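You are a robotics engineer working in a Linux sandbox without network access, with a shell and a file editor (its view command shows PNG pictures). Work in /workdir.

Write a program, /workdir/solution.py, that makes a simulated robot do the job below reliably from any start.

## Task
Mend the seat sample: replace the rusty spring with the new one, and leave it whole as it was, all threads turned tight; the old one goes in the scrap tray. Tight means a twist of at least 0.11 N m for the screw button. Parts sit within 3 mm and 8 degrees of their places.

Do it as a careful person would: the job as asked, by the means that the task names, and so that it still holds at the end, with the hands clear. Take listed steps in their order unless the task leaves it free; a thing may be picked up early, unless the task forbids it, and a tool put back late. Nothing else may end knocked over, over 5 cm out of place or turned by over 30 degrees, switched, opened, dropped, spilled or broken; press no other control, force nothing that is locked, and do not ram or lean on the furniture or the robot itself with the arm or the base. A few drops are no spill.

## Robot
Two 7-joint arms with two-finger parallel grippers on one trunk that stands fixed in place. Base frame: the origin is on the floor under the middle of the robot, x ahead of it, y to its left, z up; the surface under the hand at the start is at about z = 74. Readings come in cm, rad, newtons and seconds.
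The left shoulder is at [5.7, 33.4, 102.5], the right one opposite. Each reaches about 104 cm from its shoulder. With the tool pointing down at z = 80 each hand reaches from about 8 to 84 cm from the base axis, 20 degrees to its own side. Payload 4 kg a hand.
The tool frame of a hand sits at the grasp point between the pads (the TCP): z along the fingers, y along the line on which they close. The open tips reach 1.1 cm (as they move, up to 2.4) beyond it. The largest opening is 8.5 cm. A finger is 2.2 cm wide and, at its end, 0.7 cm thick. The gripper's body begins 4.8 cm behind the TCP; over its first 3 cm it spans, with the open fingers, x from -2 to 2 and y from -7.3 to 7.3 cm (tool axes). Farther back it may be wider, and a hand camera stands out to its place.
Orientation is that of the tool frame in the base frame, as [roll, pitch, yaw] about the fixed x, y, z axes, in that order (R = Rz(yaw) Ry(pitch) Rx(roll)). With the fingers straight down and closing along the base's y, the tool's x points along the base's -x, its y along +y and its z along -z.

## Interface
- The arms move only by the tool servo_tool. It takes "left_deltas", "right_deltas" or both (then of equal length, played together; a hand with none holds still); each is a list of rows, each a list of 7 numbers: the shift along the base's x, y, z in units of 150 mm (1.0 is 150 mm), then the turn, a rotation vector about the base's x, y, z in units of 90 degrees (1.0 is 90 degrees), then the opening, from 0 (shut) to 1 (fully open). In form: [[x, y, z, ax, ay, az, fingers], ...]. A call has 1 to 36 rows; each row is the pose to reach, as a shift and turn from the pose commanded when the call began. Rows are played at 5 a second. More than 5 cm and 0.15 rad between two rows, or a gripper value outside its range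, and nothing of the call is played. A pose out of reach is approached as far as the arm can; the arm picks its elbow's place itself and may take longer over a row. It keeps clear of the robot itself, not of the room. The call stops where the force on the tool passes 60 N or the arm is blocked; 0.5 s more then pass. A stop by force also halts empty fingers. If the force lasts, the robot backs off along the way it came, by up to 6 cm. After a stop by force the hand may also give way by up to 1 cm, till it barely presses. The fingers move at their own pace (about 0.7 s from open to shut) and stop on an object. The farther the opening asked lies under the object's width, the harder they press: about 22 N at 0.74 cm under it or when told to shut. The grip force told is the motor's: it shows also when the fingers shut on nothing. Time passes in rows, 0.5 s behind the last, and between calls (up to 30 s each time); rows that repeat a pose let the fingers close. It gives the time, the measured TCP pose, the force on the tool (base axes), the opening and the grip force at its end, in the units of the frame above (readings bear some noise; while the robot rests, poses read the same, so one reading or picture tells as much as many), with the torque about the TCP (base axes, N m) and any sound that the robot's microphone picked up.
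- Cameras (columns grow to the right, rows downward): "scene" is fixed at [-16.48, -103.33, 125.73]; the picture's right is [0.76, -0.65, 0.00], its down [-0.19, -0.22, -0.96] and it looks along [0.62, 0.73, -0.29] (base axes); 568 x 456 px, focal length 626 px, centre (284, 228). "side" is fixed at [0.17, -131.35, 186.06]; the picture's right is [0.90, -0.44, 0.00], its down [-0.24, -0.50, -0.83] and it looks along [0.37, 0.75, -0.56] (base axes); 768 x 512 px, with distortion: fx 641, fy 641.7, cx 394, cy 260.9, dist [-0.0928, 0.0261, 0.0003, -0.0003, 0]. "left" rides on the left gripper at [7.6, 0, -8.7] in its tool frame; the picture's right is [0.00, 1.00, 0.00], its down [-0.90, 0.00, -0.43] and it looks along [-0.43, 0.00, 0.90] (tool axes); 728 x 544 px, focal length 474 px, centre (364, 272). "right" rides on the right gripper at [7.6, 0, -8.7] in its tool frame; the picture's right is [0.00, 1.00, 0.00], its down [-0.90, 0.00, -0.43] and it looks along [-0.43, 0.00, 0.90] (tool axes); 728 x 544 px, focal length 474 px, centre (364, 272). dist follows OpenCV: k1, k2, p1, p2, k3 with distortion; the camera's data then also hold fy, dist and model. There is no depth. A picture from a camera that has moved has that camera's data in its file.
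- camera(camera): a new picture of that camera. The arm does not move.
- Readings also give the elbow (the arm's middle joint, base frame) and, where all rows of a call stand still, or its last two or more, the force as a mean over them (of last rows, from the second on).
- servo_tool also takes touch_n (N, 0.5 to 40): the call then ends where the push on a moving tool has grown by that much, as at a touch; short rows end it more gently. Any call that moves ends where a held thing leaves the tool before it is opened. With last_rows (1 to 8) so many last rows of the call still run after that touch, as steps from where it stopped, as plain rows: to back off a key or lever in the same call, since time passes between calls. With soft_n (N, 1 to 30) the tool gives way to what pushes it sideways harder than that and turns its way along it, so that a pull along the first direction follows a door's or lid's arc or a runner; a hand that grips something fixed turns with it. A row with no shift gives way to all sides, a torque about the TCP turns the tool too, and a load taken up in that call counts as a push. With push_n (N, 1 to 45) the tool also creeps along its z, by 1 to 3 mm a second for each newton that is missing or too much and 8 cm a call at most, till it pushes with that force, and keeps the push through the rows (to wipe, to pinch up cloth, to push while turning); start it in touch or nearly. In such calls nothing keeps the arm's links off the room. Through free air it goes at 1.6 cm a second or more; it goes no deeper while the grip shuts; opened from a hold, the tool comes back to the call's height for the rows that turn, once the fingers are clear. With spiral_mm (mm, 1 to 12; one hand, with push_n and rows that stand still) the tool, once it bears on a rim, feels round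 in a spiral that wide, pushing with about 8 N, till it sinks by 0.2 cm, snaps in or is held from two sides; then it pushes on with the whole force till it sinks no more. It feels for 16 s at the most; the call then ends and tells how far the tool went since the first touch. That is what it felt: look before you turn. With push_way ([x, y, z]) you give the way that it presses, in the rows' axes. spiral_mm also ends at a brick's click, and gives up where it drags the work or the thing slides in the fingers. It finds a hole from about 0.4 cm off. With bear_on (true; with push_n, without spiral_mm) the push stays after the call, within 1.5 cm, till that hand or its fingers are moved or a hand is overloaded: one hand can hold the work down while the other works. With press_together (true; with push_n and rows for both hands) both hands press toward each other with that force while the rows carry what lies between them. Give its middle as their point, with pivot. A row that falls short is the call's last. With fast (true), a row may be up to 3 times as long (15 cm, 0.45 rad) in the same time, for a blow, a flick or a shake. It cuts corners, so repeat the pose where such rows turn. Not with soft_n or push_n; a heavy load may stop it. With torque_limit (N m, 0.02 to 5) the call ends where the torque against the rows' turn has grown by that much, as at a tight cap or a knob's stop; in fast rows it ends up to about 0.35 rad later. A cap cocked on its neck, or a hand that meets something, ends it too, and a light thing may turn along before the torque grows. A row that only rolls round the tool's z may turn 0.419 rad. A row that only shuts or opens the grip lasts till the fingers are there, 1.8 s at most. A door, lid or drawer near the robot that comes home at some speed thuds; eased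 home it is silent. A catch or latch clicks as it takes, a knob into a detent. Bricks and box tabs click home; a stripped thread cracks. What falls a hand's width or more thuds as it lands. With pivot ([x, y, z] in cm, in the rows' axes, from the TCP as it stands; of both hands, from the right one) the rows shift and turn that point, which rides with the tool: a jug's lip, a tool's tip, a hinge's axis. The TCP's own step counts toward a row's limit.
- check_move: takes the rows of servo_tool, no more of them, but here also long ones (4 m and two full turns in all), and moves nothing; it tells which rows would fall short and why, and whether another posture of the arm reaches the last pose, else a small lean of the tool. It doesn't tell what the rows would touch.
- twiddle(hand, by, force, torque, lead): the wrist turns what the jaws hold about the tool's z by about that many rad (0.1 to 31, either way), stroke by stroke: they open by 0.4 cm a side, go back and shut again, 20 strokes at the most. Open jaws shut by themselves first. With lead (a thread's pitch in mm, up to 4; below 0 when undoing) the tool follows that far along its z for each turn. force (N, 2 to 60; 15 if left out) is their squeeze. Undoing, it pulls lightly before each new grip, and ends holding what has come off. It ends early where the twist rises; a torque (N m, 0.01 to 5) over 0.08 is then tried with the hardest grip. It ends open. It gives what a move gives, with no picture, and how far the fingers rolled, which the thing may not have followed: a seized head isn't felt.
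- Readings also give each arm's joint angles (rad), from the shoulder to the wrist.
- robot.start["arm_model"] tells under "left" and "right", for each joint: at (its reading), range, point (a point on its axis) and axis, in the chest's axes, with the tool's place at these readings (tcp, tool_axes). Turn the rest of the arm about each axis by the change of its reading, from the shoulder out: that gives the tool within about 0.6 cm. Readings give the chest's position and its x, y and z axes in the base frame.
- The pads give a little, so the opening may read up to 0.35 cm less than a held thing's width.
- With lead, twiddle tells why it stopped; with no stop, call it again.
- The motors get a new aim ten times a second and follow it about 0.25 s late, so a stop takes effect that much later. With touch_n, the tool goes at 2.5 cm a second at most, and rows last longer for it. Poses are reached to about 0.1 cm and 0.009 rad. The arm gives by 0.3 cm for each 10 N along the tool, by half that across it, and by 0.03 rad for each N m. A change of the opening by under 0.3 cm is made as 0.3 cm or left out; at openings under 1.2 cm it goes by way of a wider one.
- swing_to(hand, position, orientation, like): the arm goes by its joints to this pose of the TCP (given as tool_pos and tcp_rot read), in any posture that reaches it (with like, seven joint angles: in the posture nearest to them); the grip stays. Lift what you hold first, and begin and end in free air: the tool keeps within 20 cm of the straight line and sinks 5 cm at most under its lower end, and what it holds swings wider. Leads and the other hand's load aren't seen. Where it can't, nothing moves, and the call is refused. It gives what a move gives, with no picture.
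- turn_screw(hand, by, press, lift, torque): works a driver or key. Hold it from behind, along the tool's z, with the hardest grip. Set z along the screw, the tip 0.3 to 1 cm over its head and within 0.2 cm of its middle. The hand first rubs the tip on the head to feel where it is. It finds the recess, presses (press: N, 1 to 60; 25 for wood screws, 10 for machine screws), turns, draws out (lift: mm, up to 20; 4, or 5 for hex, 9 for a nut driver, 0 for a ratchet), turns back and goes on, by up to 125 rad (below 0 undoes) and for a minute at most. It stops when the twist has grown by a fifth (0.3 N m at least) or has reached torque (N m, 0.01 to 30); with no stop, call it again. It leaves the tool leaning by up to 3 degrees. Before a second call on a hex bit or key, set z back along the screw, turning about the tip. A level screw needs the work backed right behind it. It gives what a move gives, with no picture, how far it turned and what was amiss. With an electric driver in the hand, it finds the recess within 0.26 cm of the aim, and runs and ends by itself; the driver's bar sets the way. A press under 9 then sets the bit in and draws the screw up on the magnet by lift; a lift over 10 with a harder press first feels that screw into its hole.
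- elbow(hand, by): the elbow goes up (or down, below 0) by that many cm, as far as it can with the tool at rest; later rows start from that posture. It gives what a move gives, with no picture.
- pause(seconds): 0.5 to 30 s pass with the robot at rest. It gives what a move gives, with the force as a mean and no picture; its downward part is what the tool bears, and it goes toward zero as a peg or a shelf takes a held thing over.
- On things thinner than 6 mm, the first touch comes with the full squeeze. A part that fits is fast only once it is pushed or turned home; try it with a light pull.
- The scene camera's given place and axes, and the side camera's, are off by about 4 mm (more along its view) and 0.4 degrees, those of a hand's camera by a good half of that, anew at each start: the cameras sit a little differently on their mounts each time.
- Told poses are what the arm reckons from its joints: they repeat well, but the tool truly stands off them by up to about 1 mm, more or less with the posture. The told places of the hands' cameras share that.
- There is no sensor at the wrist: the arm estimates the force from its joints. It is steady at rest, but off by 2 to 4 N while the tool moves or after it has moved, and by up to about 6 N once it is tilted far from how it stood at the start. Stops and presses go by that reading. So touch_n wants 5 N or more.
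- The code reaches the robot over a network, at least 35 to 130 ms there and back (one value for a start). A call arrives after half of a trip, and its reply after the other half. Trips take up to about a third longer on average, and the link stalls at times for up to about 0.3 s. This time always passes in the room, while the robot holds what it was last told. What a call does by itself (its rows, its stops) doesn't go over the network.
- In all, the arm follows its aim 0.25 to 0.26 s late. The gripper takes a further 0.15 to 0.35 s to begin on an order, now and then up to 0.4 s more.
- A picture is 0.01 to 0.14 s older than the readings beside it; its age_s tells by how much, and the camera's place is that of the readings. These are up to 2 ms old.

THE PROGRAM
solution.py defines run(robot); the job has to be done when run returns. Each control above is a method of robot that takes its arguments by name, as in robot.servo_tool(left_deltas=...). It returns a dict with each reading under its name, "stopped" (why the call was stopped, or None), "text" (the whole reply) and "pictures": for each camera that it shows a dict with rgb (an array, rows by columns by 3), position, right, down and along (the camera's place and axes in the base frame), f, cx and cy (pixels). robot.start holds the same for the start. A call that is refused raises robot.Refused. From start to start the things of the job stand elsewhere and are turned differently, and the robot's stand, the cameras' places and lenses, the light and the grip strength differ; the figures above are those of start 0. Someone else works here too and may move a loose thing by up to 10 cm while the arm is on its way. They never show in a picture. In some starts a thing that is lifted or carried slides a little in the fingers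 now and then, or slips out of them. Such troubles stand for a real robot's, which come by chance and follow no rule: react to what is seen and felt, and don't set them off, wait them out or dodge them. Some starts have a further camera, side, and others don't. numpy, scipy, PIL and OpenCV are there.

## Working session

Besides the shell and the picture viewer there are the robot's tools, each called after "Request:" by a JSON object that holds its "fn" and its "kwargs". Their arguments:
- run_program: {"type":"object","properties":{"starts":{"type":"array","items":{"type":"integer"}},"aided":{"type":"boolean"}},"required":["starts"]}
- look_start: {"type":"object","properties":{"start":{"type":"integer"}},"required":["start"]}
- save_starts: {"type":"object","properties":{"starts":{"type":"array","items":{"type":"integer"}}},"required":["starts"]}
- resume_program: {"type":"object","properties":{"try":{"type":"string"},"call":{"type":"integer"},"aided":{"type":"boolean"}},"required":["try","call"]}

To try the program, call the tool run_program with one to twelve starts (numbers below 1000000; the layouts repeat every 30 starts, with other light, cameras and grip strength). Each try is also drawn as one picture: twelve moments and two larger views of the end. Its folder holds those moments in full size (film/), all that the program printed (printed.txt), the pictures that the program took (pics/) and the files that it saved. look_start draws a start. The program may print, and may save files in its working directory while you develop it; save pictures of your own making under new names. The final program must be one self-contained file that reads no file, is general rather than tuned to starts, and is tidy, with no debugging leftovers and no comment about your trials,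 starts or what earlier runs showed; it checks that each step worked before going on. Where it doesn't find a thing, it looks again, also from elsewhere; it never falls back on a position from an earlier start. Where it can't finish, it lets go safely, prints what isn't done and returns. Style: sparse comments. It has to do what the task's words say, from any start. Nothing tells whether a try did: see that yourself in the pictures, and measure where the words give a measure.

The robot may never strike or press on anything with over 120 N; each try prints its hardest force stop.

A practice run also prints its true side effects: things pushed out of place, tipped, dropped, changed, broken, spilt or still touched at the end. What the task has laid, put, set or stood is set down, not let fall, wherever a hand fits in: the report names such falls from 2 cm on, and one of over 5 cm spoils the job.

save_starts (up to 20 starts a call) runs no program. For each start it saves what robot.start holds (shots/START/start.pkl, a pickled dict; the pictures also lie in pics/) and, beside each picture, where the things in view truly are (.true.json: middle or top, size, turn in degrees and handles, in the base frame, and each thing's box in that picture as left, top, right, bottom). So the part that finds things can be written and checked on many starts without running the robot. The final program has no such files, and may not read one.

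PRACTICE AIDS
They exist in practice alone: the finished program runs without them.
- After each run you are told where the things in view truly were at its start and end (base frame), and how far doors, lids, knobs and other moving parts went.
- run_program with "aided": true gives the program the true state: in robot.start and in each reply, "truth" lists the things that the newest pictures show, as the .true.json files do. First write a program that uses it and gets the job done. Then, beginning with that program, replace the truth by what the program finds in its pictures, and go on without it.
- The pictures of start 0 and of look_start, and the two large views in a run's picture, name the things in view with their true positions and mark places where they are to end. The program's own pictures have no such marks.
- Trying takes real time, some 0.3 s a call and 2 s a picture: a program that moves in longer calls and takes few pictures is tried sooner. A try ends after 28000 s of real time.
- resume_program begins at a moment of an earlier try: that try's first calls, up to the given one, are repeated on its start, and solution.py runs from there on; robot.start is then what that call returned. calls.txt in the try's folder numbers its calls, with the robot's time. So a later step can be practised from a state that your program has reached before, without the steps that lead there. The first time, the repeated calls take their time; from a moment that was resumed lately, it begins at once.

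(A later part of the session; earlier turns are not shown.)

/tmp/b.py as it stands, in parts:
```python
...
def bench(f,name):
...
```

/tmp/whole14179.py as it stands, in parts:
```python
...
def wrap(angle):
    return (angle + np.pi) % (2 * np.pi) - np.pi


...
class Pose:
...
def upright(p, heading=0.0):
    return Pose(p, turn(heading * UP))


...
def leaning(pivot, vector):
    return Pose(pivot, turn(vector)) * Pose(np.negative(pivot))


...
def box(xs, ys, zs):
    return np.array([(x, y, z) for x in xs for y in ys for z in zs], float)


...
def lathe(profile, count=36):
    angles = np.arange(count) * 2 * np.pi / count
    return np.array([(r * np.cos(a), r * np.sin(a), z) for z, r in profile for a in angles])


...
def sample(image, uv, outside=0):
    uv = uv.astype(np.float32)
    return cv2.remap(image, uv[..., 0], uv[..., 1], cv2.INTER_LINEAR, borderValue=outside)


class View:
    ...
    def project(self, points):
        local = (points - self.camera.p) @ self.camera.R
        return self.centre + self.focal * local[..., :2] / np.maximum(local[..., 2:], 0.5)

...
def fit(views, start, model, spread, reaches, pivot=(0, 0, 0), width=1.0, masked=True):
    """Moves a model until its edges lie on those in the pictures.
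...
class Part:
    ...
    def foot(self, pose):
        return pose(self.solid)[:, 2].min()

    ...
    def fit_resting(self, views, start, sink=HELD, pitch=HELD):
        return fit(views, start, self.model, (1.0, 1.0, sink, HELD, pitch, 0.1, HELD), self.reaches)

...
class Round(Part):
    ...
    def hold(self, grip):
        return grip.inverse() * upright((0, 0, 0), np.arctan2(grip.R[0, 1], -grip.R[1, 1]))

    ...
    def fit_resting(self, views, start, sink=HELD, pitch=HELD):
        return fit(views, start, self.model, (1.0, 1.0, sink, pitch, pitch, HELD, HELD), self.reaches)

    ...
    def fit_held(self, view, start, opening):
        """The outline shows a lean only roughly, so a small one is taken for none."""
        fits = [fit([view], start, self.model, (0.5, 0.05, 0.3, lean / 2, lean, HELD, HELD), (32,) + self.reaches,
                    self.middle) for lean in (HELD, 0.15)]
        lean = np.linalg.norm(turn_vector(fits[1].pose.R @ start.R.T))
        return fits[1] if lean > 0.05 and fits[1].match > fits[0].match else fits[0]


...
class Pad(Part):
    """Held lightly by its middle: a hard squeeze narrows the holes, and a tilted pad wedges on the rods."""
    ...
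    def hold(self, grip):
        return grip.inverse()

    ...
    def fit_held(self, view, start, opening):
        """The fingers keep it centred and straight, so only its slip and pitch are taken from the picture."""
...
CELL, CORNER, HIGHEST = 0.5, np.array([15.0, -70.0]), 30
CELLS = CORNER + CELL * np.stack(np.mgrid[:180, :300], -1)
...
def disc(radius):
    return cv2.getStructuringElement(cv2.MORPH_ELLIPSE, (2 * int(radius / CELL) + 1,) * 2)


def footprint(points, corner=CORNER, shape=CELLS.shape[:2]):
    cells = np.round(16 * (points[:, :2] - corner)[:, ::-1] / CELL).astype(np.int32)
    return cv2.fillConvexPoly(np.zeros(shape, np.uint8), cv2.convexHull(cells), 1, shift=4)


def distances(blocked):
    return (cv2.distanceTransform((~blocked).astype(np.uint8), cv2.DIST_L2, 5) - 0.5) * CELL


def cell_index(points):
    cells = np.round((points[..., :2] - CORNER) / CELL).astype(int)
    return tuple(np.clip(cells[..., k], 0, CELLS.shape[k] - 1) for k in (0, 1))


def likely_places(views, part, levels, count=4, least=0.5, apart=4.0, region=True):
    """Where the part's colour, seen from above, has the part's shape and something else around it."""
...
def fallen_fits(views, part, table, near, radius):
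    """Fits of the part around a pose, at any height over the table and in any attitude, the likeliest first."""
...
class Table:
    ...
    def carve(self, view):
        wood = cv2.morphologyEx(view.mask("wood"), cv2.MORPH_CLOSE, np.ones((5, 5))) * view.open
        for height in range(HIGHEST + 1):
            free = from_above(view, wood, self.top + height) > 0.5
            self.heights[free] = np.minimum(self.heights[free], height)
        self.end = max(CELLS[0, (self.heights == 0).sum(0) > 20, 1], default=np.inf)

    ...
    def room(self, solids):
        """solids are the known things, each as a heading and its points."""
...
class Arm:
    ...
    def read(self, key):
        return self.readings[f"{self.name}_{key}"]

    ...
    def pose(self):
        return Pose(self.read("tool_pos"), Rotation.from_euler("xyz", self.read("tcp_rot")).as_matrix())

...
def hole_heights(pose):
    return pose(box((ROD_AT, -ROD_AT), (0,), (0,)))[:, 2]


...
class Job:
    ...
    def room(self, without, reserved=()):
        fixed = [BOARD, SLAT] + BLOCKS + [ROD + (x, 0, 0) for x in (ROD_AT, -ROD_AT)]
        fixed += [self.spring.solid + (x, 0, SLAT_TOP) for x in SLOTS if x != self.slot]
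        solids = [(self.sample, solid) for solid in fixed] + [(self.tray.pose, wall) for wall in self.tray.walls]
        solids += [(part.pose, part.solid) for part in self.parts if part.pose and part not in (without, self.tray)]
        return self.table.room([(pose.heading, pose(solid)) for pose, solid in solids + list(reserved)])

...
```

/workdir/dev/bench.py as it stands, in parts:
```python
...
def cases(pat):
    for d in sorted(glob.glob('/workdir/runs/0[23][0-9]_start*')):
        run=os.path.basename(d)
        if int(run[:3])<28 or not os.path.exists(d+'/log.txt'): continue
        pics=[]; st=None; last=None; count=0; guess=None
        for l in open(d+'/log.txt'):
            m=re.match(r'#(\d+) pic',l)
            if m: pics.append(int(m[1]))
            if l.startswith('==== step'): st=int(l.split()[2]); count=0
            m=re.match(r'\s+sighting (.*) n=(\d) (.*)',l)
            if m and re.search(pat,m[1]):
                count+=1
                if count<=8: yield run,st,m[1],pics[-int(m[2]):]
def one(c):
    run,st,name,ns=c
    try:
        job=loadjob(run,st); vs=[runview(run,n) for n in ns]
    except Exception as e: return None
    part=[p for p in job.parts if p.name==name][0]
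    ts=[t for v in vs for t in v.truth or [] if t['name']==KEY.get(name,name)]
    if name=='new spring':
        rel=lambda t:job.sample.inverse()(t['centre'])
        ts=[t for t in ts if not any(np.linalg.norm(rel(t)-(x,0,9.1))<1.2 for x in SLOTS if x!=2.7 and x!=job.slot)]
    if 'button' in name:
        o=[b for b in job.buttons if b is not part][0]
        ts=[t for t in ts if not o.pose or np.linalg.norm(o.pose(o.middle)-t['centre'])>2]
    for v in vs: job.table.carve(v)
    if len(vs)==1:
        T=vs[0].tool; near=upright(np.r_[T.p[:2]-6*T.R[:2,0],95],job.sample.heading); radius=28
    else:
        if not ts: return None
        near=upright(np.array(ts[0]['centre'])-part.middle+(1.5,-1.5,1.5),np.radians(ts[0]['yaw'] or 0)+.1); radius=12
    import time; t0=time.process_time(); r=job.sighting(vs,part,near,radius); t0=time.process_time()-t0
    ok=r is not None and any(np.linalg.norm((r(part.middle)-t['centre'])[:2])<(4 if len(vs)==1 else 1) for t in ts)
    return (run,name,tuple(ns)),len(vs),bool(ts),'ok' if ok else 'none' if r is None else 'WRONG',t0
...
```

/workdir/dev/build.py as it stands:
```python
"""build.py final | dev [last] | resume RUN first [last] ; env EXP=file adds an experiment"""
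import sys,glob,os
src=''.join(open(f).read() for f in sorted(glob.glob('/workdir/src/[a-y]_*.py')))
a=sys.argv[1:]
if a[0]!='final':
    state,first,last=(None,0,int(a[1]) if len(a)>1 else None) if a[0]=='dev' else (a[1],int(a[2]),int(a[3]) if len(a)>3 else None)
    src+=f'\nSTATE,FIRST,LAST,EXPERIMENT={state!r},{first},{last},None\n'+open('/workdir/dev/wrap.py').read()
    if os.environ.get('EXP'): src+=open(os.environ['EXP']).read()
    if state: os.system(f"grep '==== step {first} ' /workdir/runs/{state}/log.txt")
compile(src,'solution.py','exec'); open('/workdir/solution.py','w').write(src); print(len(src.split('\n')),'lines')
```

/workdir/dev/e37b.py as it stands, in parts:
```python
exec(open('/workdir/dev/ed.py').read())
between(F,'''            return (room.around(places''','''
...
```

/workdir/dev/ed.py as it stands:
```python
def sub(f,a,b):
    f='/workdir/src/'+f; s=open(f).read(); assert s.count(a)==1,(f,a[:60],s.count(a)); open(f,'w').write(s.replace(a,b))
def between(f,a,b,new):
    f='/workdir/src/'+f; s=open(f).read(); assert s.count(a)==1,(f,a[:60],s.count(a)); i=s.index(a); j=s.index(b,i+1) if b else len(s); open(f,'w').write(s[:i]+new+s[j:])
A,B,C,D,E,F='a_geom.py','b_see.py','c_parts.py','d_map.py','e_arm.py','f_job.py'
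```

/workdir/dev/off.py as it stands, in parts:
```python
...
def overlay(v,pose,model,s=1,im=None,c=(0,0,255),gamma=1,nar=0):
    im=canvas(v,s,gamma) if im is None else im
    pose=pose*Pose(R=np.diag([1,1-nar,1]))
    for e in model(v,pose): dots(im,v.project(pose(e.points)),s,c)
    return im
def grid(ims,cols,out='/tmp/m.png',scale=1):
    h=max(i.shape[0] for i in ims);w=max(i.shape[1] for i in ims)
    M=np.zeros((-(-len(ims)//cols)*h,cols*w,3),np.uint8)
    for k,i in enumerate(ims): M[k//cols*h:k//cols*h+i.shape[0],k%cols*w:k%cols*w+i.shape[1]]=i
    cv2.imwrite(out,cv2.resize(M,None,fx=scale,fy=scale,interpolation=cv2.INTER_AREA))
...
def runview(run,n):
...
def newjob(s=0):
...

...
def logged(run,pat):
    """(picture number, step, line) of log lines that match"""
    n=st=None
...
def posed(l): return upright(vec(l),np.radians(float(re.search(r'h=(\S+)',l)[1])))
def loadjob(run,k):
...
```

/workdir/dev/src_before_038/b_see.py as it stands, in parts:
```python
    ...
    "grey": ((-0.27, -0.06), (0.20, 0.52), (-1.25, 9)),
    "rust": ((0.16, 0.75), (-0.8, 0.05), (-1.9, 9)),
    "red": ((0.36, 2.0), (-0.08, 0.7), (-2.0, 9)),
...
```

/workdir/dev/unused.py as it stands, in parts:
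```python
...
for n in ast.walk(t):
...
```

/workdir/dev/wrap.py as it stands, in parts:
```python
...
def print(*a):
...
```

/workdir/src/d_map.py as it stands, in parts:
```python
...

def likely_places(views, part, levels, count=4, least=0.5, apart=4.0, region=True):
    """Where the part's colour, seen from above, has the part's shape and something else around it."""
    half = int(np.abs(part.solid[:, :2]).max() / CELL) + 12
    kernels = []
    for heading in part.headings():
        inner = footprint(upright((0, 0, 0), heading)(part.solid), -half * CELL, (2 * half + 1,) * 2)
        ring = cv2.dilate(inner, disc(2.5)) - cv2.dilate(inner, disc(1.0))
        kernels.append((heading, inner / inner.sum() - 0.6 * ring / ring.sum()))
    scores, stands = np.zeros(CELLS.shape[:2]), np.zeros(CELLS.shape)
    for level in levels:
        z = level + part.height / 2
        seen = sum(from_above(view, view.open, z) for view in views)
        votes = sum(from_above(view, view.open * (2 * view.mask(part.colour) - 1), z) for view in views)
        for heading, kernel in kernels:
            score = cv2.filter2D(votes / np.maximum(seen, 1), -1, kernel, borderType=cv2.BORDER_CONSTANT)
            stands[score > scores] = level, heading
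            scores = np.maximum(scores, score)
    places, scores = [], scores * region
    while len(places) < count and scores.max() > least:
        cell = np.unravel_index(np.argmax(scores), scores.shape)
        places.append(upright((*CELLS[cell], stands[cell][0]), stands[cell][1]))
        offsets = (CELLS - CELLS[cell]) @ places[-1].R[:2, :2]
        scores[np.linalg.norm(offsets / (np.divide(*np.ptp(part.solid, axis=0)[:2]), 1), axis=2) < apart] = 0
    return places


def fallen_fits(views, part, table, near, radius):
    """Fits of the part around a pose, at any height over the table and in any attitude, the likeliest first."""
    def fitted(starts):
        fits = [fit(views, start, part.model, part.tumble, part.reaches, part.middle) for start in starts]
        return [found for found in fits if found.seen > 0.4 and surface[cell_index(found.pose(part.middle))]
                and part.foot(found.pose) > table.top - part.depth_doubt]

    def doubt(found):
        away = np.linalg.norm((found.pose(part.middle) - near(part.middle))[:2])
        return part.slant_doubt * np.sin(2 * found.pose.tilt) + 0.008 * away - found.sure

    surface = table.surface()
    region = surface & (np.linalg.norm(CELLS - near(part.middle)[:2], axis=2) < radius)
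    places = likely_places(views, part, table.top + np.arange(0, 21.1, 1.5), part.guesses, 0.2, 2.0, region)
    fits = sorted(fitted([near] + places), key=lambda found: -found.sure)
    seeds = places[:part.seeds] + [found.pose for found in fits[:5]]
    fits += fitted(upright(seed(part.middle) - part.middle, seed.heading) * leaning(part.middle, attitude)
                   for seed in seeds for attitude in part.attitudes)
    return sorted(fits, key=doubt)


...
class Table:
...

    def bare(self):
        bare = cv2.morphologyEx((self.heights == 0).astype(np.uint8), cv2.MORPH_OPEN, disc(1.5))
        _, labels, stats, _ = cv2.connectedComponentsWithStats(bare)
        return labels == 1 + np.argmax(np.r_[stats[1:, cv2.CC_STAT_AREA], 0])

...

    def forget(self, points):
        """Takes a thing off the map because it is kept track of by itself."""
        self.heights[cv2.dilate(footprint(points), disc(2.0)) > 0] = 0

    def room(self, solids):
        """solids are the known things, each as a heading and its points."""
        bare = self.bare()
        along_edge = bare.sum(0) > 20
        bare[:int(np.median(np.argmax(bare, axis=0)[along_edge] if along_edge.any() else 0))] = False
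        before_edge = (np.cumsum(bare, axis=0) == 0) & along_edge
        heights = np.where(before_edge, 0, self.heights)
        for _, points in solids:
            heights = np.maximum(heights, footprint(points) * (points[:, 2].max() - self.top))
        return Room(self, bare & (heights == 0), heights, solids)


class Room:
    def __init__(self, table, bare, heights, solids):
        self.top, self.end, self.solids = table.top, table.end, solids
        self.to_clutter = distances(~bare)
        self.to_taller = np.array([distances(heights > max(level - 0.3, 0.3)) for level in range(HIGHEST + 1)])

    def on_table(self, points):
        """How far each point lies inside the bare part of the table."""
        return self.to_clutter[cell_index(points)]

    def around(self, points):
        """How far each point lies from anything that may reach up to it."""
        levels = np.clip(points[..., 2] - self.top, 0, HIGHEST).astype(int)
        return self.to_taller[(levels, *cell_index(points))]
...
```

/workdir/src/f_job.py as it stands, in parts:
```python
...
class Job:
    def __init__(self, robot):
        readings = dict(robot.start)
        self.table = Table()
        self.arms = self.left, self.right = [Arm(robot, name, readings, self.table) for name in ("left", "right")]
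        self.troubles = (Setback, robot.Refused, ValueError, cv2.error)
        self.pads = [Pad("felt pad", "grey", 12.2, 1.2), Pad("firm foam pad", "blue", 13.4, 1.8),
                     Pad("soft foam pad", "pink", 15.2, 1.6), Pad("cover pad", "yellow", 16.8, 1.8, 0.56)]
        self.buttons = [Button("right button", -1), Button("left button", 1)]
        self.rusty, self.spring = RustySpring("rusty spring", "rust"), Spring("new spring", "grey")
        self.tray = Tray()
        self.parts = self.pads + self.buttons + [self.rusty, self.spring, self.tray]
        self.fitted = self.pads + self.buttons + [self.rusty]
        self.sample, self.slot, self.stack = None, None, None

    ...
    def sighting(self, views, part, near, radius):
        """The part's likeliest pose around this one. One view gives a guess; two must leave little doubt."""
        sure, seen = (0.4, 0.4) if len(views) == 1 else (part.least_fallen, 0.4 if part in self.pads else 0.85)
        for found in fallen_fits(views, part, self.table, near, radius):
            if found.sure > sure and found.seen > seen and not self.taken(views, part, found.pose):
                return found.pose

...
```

View /tmp/m.png

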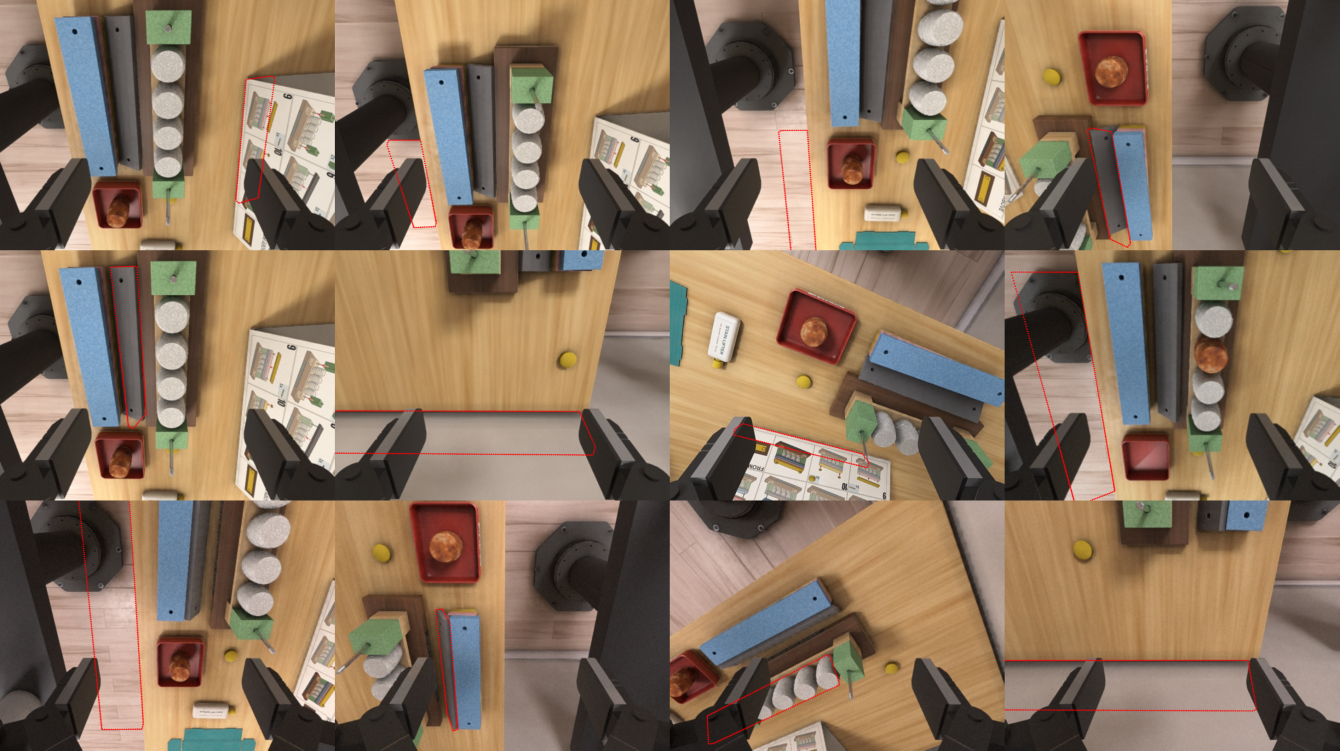

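```bash
cd /workdir; cat > /tmp/e.py <<'E'
exec(open('/workdir/dev/ed.py').read())
sub(D,'''def likely_places(views, part, levels, count=4, least=0.5, apart=4.0, region=True):''','''def likely_places(views, part, levels, count=4, least=0.5, apart=4.0, ceiling=np.inf):''')
sub(D,'''            score = cv2.filter2D(votes / np.maximum(seen, 1), -1, kernel, borderType=cv2.BORDER_CONSTANT)
''','''            score = cv2.filter2D(votes / np.maximum(seen, 1), -1, kernel, borderType=cv2.BORDER_CONSTANT)
            score *= level <= ceiling
''')
sub(D,'    places, scores = [], scores * region\n','    places = []\n')
between(D,'def fallen_fits','    fits = sorted(fitted([near]','''def fallen_fits(views, part, room, near, radius):
    """Fits of the part around a pose, on anything that could bear it and in any attitude, the likeliest first."""
    def borne(pose):
        return room.top - part.depth_doubt < part.foot(pose) < ceiling[cell_index(pose(part.middle))]

    def fitted(starts):
        fits = [fit(views, start, part.model, part.tumble, part.reaches, part.middle) for start in starts]
        return [found for found in fits if found.seen > 0.4 and borne(found.pose)]

    def doubt(found):
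        away = np.linalg.norm((found.pose(part.middle) - near(part.middle))[:2])
        return part.slant_doubt * np.sin(2 * found.pose.tilt) + 0.008 * away - found.sure

    ceiling = room.support(part.solid[:, 0].max() + 2) + 3.1
    nearby = np.where(np.linalg.norm(CELLS - near(part.middle)[:2], axis=2) < radius, ceiling, 0)
    places = likely_places(views, part, room.top + np.arange(0, 21.1, 1.5), part.guesses, 0.2, 2.0, nearby)
''')
between(D,'    def bare(self):','    def forget','')
between(D,'    def room(self, solids):','    def on_table','''    def room(self, solids):
        """solids are the known things, each as a heading and its points."""
        bare = cv2.morphologyEx((self.heights == 0).astype(np.uint8), cv2.MORPH_OPEN, disc(1.5))
        _, labels, stats, _ = cv2.connectedComponentsWithStats(bare)
        bare = labels == 1 + np.argmax(np.r_[stats[1:, cv2.CC_STAT_AREA], 0])
        along_edge = bare.sum(0) > 20
        bare[:int(np.median(np.argmax(bare, axis=0)[along_edge] if along_edge.any() else 0))] = False
        before_edge = (np.cumsum(bare, axis=0) == 0) & along_edge
        return Room(self, bare, np.where(before_edge, 0, self.heights), solids)


class Room:
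    def __init__(self, table, bare, unknown, solids):
        self.top, self.end, self.bare, self.solids = table.top, table.end, bare, solids
        self.known = np.max([footprint(points) * (points[:, 2].max() - self.top) for _, points in solids], axis=0)
        heights = np.maximum(unknown, self.known)
        self.to_clutter = distances(~bare | (heights > 0))
        self.to_taller = np.array([distances(heights > max(level - 0.3, 0.3)) for level in range(HIGHEST + 1)])

    def support(self, radius):
        """For each cell of the table, the height of the tallest known thing within the radius."""
        table = cv2.morphologyEx(self.bare.astype(np.uint8), cv2.MORPH_CLOSE, disc(6.0))
        return table * (self.top + cv2.dilate(self.known, disc(radius)))

''')
sub(F,'fallen_fits(views, part, self.table, near, radius)','fallen_fits(views, part, self.room(part), near, radius)')
E
python3 /tmp/e.py; export OMP_NUM_THREADS=1 OPENBLAS_NUM_THREADS=1; time J=2 python3 dev/bench.py felt /tmp/new_pad.pkl;  python3 - <<'E'
import pickle
for r in pickle.load(open('/tmp/new_pad.pkl','rb')):
    if r[3]!='ok': print(r[0],r[3])
E
```

```text
[((1, True, 'WRONG'), 7), ((1, True, 'none'), 2), ((1, True, 'ok'), 14), ((2, True, 'WRONG'), 1), ((2, True, 'none'), 2), ((2, True, 'ok'), 12)] time 2.8 3.6
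('037_start148', 'felt pad', (440,)) WRONG
('037_start148', 'felt pad', (442,)) WRONG
('037_start148', 'felt pad', (447, 452)) none
('037_start148', 'felt pad', (458, 466)) WRONG
('037_start148', 'felt pad', (468,)) WRONG
('037_start148', 'felt pad', (471,)) WRONG
('037_start150', 'felt pad', (383,)) WRONG
('037_start154', 'felt pad', (453,)) none
('037_start154', 'felt pad', (457, 462)) none
('037_start154', 'felt pad', (466,)) WRONG
('037_start154', 'felt pad', (469,)) none
('037_start154', 'felt pad', (472,)) WRONG
real	0m55.648s
user	1m49.288s
sys	0m0.388s
```

```bash
cd /workdir; cat > /tmp/v.py <<'E'
import pickle
n={r[0]:r for r in pickle.load(open('/tmp/new_pad.pkl','rb'))}
import sys; sys.argv=['x']; __name__='x'
exec(open('/workdir/dev/bench.py').read())
C={(c[0],c[2],tuple(c[3])):c for c in cases('pad')}
ims=[]
for k in n:
    if n[k][3]!='ok':
        print(k[0][9:],k[2],n[k][3],end=' ')
        run,st,name,ns=C[k]; job=loadjob(run,st); vs=[runview(run,q) for q in ns]; part=[p for p in job.parts if p.name==name][0]
        ts=[t for v in vs for t in v.truth or [] if t['name']==name]
        for v in vs: job.table.carve(v)
        if len(vs)==1:
            T=vs[0].tool; near=upright(np.r_[T.p[:2]-6*T.R[:2,0],95],job.sample.heading); radius=28
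        else: near=upright(np.array(ts[0]['centre'])-part.middle+(1.5,-1.5,1.5),np.radians(ts[0]['yaw'] or 0)+.1); radius=12
        fs=fallen_fits(vs,part,job.room(part),near,radius)
        t=ts[0]; Ts=[upright(np.array(t['centre'])-part.middle,np.radians(t['yaw']))*leaning(part.middle,(s*np.radians(t['tilt']),0,0)) for s in (1,-1)]
        g=max((fit(vs,T,part.model,part.tumble,(5,3,2),part.middle) for T in Ts),key=lambda f:f.sure)
        d=lambda f:f"{f.pose(part.middle).round(1)} {round(np.degrees(f.pose.tilt))} {f.match:.2f}/{f.sure:.2f} s{f.seen:.2f}"
        print('true',t['centre'],t['tilt'],'| from truth',d(g),'| found',fs and d(fs[0]))
        for v in vs:
            im=overlay(v,g.pose,part.model,c=(0,255,0),gamma=.7)
            ims.append(overlay(v,fs[0].pose,part.model,im=im) if fs else im)
grid(ims[:12],4,scale=.55)
E
python3 /tmp/v.py
```

```text
148 (440,) WRONG true [52.3, 18.1, 75.9] 151 | from truth [52.2 18.  75.9] 29 0.39/0.34 s1.00 | found [73.7 10.9 89.8] 5 0.84/0.82 s0.66
148 (442,) WRONG true [52.3, 18.1, 75.9] 151 | from truth [52.5 18.  75.6] 32 0.62/0.59 s1.00 | found [39.3  8.5 82.4] 15 0.70/0.63 s0.72
148 (447, 452) none true [52.3, 18.1, 75.9] 151 | from truth [52.5 18.  75.7] 29 0.32/0.27 s0.89 | found [52.  17.8 78.1] 28 0.60/0.46 s0.79
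148 (458, 466) WRONG true [52.3, 18.1, 75.9] 151 | from truth [52.3 18.  75.8] 25 0.41/0.38 s1.00 | found [53.4 17.9 77.6] 66 0.58/0.52 s1.00
148 (468,) WRONG true [52.3, 18.1, 75.9] 151 | from truth [52.3 18.1 75.8] 36 0.64/0.53 s0.12 | found [63.3 47.9 95.7] 89 0.56/0.41 s0.54
148 (471,) WRONG true [52.3, 18.1, 75.9] 151 | from truth [52.3 18.1 75.8] 29 0.56/0.52 s0.97 | found [73.6 -2.  79.9] 63 0.65/0.62 s0.84
150 (383,) WRONG true [53.8, 9.0, 76.3] 136 | from truth [53.9  9.1 76.2] 43 1.00/0.98 s1.00 | found [ 39.1 -14.5  82.5] 15 0.69/0.63 s0.57
154 (453,) none true [51.2, 9.0, 76.7] 61 | from truth [51.2  9.3 76.7] 61 1.00/0.93 s0.68 | found [59.5 13.3 85.7] 35 0.29/0.28 s0.52
154 (457, 462) none true [51.2, 9.0, 76.7] 61 | from truth [51.2  9.  76.5] 61 0.73/0.69 s0.91 | found [50.4  7.5 79.4] 63 0.61/0.39 s0.88
154 (466,) WRONG true [51.2, 9.0, 76.7] 61 | from truth [51.3  9.  76.4] 61 0.98/0.88 s0.84 | found [57.2  5.1 88.3] 51 0.46/0.44 s0.52
154 (469,) none true [51.2, 9.0, 76.7] 61 | from truth [51.1  9.1 76.7] 66 0.83/0.79 s0.14 | found [63.5 37.4 95.1] 66 0.33/0.25 s0.52
154 (472,) WRONG true [51.2, 9.0, 76.7] 61 | from truth [51.2  8.9 76.7] 61 1.00/0.92 s0.63 | found [ 73.  -17.9  85.6] 61 0.63/0.60 s0.58
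```

View /tmp/m.png

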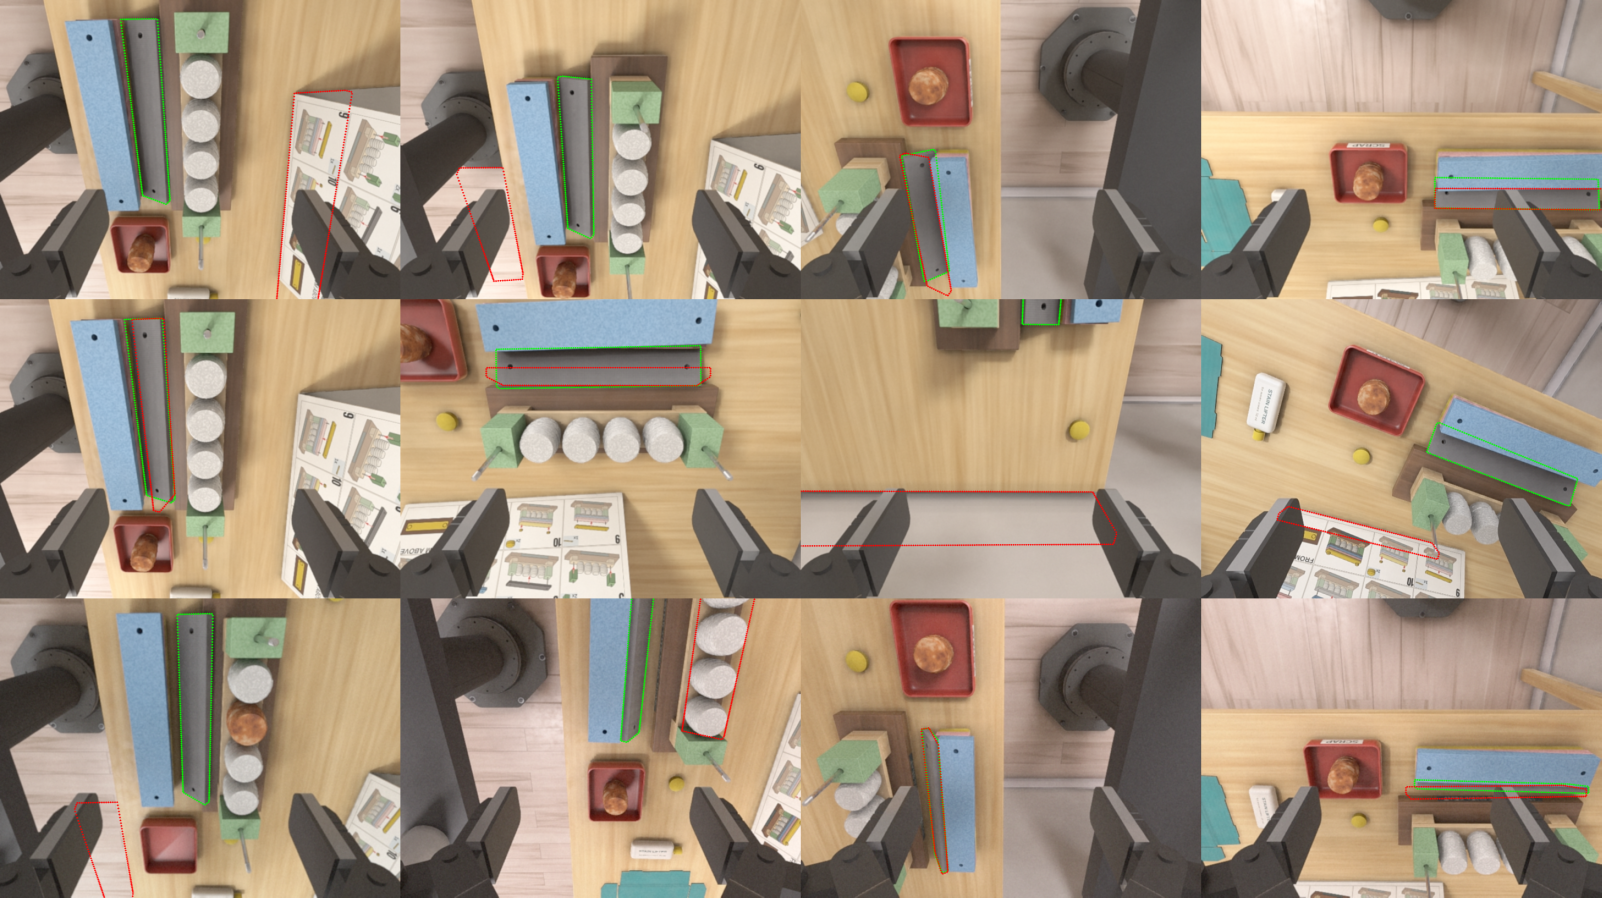

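```bash
cd /workdir; cat > /tmp/v.py <<'E'
exec(open('/workdir/dev/off.py').read())
pad=newjob(0).pads[0]
rows=[]
for d in sorted(glob.glob('/workdir/runs/03[0457]_start*')):
    run=os.path.basename(d); F=[];S=[];Hd=[]
    try: L=list(logged(run,r'fit_resting felt pad .* m=(0\.[89]|1)'))[::2][:5]; H=list(logged(run,r'fit_held felt pad .* m=(0\.[89]|1)'))[::6][:4]; P=list(logged(run,r'fit_resting new spring .* m=(0\.[89]|1)'))[:3]
    except Exception: continue
    try:
        for n,st,l in L:
            v=runview(run,n); uv=v.project(posed(l)(box(np.linspace(-11,11,12),(-1.8,0,1.8),(1.2,)))); ok=sample(v.open,uv[None])[0]>.9
            F+=list(sample(v.colour,uv[None])[0][ok])
        for n,st,l in H:
            v=runview(run,n); h=Pose(*v.hold[1:]); uv=v.project((v.tool*h)(box(np.linspace(-11,11,12),(-1.8,0,1.8),(1.2,)))); ok=sample(v.open,uv[None])[0]>.9
            Hd+=list(sample(v.colour,uv[None])[0][ok])
        for n,st,l in P:
            v=runview(run,n); uv=v.project(posed(l)(lathe([(5.8,.8),(5.8,1.5)],8))); ok=sample(v.open,uv[None])[0]>.9
            S+=list(sample(v.colour,uv[None])[0][ok])
    except Exception as e: continue
    if F and S and Hd: rows.append(np.r_[np.percentile(np.array(F)[:,2],(3,50,97)),np.percentile(np.array(Hd)[:,2],(3,50,97)),np.percentile(np.array(S)[:,2],(10,50))])
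rows=np.array(rows); print(len(rows)); print('felt 3/50/97  held 3/50/97  spring 10/50')
for q in (0,10,50,90,100): print(q,np.percentile(rows,q,axis=0).round(2))
E
python3 /tmp/v.py
```

```text
38
felt 3/50/97  held 3/50/97  spring 10/50
0 [-0.99 -0.41 -0.32 -1.16 -0.64 -0.25 -0.64 -0.  ]
10 [-0.48 -0.38 -0.26 -1.1  -0.59 -0.23 -0.59  0.07]
50 [-0.41 -0.3  -0.17 -1.03 -0.53 -0.17 -0.36  0.17]
90 [-0.34 -0.23 -0.11 -0.98 -0.46 -0.11  0.24  0.28]
100 [-0.29 -0.19 -0.04 -0.89 -0.38 -0.04  0.4   0.44]
```

```bash
cd /workdir; cat > /tmp/e.py <<'E'
exec(open('/workdir/dev/ed.py').read())
sub(B,'''    "rust": (''','''    "dark grey": ((-0.27, -0.06), (0.20, 0.52), (-1.25, 0.0)),
    "rust": (''')
sub(F,'Pad("felt pad", "grey", 12.2, 1.2)','Pad("felt pad", "dark grey", 12.2, 1.2)')
E
python3 /tmp/e.py; export OMP_NUM_THREADS=1 OPENBLAS_NUM_THREADS=1
cat > /tmp/show.py <<'E'
import pickle,sys
print([(r[0][0][9:],r[0][2],r[3]) for r in pickle.load(open(sys.argv[1],'rb')) if r[3]!='ok'])
E
J=2 python3 dev/bench.py felt /tmp/new_pad.pkl; python3 /tmp/show.py /tmp/new_pad.pkl
sed -i 's/(0.20, 0.52), (-1.25, 0.0))/(0.17, 0.52), (-1.7, 0.0))/' src/b_see.py;  J=2 python3 dev/bench.py felt /tmp/new_pad.pkl; python3 /tmp/show.py /tmp/new_pad.pkl; grep -n "state\|loadjob" dev/off.py | head
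```

```text
[((1, True, 'none'), 4), ((1, True, 'ok'), 19), ((2, True, 'none'), 1), ((2, True, 'ok'), 14)] time 2.3 2.9
[('148', (442,), 'none'), ('148', (447, 452), 'none'), ('148', (468,), 'none'), ('154', (469,), 'none'), ('154', (472,), 'none')]
[((1, True, 'none'), 4), ((1, True, 'ok'), 19), ((2, True, 'none'), 1), ((2, True, 'ok'), 14)] time 2.9 4.2
[('148', (447, 452), 'none'), ('148', (468,), 'none'), ('154', (453,), 'none'), ('154', (469,), 'none'), ('154', (472,), 'none')]
82:def loadjob(run,k):
83:    st=pickle.load(open(f'/workdir/runs/{run}/state{k}.pkl','rb')); job=newjob(0)
```

```bash
cd /workdir; sed -i 's/(0.17, 0.52), (-1.7, 0.0))/(0.20, 0.52), (-1.25, 0.0))/' src/b_see.py; export OMP_NUM_THREADS=1 OPENBLAS_NUM_THREADS=1
cat > /tmp/v.py <<'E'
exec(open('/workdir/dev/off.py').read())
new=newjob(0).pads[0]; old=Pad("felt pad","grey",12.2,1.2)
R=[];Hh=[]
for d in sorted(glob.glob('/workdir/runs/03[0457]_start*')):
    run=os.path.basename(d)
    try:
        for n,st,l in list(logged(run,r'fit_resting felt pad .* m=(0\.[6-9]|1)'))[::3][:4]:
            v=runview(run,n); s=posed(l)+(.3,-.3,0); a,b=[p.fit_resting([v],s) for p in (old,new)]
            R.append((np.linalg.norm(a.pose.p-b.pose.p),abs(np.degrees(wrap(a.pose.heading-b.pose.heading))),b.match-a.match,b.match))
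        for n,st,l in list(logged(run,r'fit_held felt pad .* m=(0\.[6-9]|1)'))[::5][:5]:
            v=runview(run,n); s=v.tool*Pose(*v.hold[1:]); a,b=[p.fit_held(v,s,v.width) for p in (old,new)]
            Hh.append((np.abs(hole_heights(a.pose)-hole_heights(b.pose)).max(),0,b.match-a.match,b.match))
    except Exception as e: print(run,e)
for X in (R,Hh):
    print(len(X)); print(np.percentile(X,(0,2,50,98,100),axis=0).round(3))
E
python3 /tmp/v.py &
(SRC=/workdir/dev/src_before_038 J=1 timeout 560 python3 dev/bench.py 'spring|button' /tmp/old_r.pkl) ; wait
```

```text
169
[[ 0.     0.    -0.008  0.   ]
 [ 0.     0.    -0.004  0.642]
 [ 0.     0.     0.     0.92 ]
 [ 0.049  0.003  0.004  0.998]
 [ 0.287  0.007  0.01   1.   ]]
215
[[ 0.     0.    -0.02   0.847]
 [ 0.     0.    -0.005  0.898]
 [ 0.     0.     0.     0.98 ]
 [ 0.002  0.     0.     1.   ]
 [ 0.319  0.     0.005  1.   ]]multiprocessing.pool.RemoteTraceback: 
"""
Traceback (most recent call last):
  File "/workdir/dev/bench.py", line 29, in one
    ts=[t for t in ts if not any(np.linalg.norm(rel(t)-(x,0,9.1))<1.2 for x in SLOTS if x!=2.7 and x!=job.slot)]
                             ~~~^^^^^^^^^^^^^^^^^^^^^^^^^^^^^^^^^^^^^^^^^^^^^^^^^^^^^^^^^^^^^^^^^^^^^^^^^^^^^^^
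  File "/workdir/dev/bench.py", line 29, in <genexpr>
    ts=[t for t in ts if not any(np.linalg.norm(rel(t)-(x,0,9.1))<1.2 for x in SLOTS if x!=2.7 and x!=job.slot)]
                                                ~~~^^^
  File "/workdir/dev/bench.py", line 28, in <lambda>
    rel=lambda t:job.sample.inverse()(t['centre'])
                 ^^^^^^^^^^^^^^^^^^
AttributeError: 'NoneType' object has no attribute 'inverse'
"""

The above exception was the direct cause of the following exception:

Traceback (most recent call last):
  File "/workdir/dev/bench.py", line 44, in <module>
    with Pool(int(os.environ.get('J',4))) as P: R=[r for r in P.map(one,list(cases(sys.argv[1])),1) if r]
                                                              ~~~~~^^^^^^^^^^^^^^^^^^^^^^^^^^^^^^^^
AttributeError: 'NoneType' object has no attribute 'inverse'
```

```bash
cd /workdir; export OMP_NUM_THREADS=1 OPENBLAS_NUM_THREADS=1; sed -i 's/    except Exception as e: return None/    except Exception as e: return None\n    if job.sample is None: return None/; s/if count<=8: yield/if count<=int(os.environ.get("N",8)): yield/' dev/bench.py
(N=4 SRC=/workdir/dev/src_before_038 J=1 python3 dev/bench.py 'spring|button' /tmp/old_r.pkl > /tmp/o1.txt 2>&1) & (N=4 J=1 python3 dev/bench.py 'spring|button' /tmp/new_r.pkl > /tmp/o2.txt 2>&1); wait; tail -n 2 /tmp/o1.txt /tmp/o2.txt; python3 - <<'E'
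import pickle
o={r[0]:r for r in pickle.load(open('/tmp/old_r.pkl','rb'))}; n={r[0]:r for r in pickle.load(open('/tmp/new_r.pkl','rb'))}
for k in o:
    if o[k][3]!=n[k][3] or o[k][3]!='ok' and o[k][2]: print(k,o[k][2],o[k][3],n[k][3])
E
```

```text
==> /tmp/o1.txt <==
[((1, True, 'WRONG'), 5), ((1, True, 'none'), 2), ((1, True, 'ok'), 41), ((2, True, 'none'), 3), ((2, True, 'ok'), 44)] time 1.6 2.3

==> /tmp/o2.txt <==
[((1, True, 'WRONG'), 3), ((1, True, 'none'), 4), ((1, True, 'ok'), 41), ((2, True, 'none'), 3), ((2, True, 'ok'), 44)] time 1.5 2.4
('028_start118', 'rusty spring', (578,)) True none none
('028_start118', 'rusty spring', (580,)) True WRONG WRONG
('028_start13', 'new spring', (523,)) True none none
('028_start13', 'new spring', (526, 531)) True none none
('028_start13', 'new spring', (534,)) True WRONG none
('028_start13', 'new spring', (536, 541)) True none none
('028_start28', 'new spring', (544,)) True WRONG WRONG
('029_start12', 'left button', (255,)) True WRONG none
('029_start12', 'left button', (259, 262)) True none none
('029_start19', 'left button', (414,)) True WRONG WRONG
```

```bash
cd /workdir; export OMP_NUM_THREADS=1 OPENBLAS_NUM_THREADS=1; python3 dev/build.py final; python3 dev/unused.py; (timeout 280 python3 dev/mock.py 1 0 0 2>&1 | tail -4) & (timeout 280 python3 dev/mock.py 3 0.02 1 2>&1 | tail -8); wait; awk 'length>120' solution.py | head
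```

```text
1844 lines
[] False
Traceback (most recent call last):
  File "/workdir/dev/mock.py", line 6, in <module>
    shutil.rmtree('/tmp/mock',ignore_errors=True); os.makedirs('/tmp/mock'); os.chdir('/tmp/mock')
                                                   ~~~~~~~~~~~^^^^^^^^^^^^^
FileExistsError: [Errno 17] File exists: '/tmp/mock'
mock done 1204 1198
```

```bash
cd /workdir; export OMP_NUM_THREADS=1 OPENBLAS_NUM_THREADS=1; timeout 280 python3 dev/mock.py 1 0 0 2>&1 | tail -4; timeout 280 python3 dev/mock.py 1 0.15 2 2>&1 | tail -6 | cut -c1-200; EXP=dev/x5.py python3 dev/build.py dev; tail -5 solution.py; cat dev/build.py | head -30
```

```text
mock done 1204 1198
Trying to put back the felt pad: the felt pad lies where no hand can take it
Trying to put back the felt pad: the felt pad lies where no hand can take it
Trying to put back the felt pad: the felt pad lies where no hand can take it
Trying to put back the felt pad: the felt pad lies where no hand can take it
Not done: put back the felt pad; put back the firm foam pad; put back the soft foam pad; put back the cover pad; screw on the left button; screw on the right button
mock done 1175 1242
1983 lines
def _st(self,*a): _ARM[0]=None; _settle(self,*a)
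Job.settle=_st
def EXPERIMENT(job):
    _r.seed(round(job.left.readings['left_tool_pos'][0]*100)+SEED); job.work()
SEED=0
"""build.py final | dev [last] | resume RUN first [last] ; env EXP=file adds an experiment"""
import sys,glob,os
src=''.join(open(f).read() for f in sorted(glob.glob('/workdir/src/[a-y]_*.py')))
a=sys.argv[1:]
if a[0]!='final':
    state,first,last=(None,0,int(a[1]) if len(a)>1 else None) if a[0]=='dev' else (a[1],int(a[2]),int(a[3]) if len(a)>3 else None)
    src+=f'\nSTATE,FIRST,LAST,EXPERIMENT={state!r},{first},{last},None\n'+open('/workdir/dev/wrap.py').read()
    if os.environ.get('EXP'): src+=open(os.environ['EXP']).read()
    if state: os.system(f"grep '==== step {first} ' /workdir/runs/{state}/log.txt")
compile(src,'solution.py','exec'); open('/workdir/solution.py','w').write(src); print(len(src.split('\n')),'lines')
```

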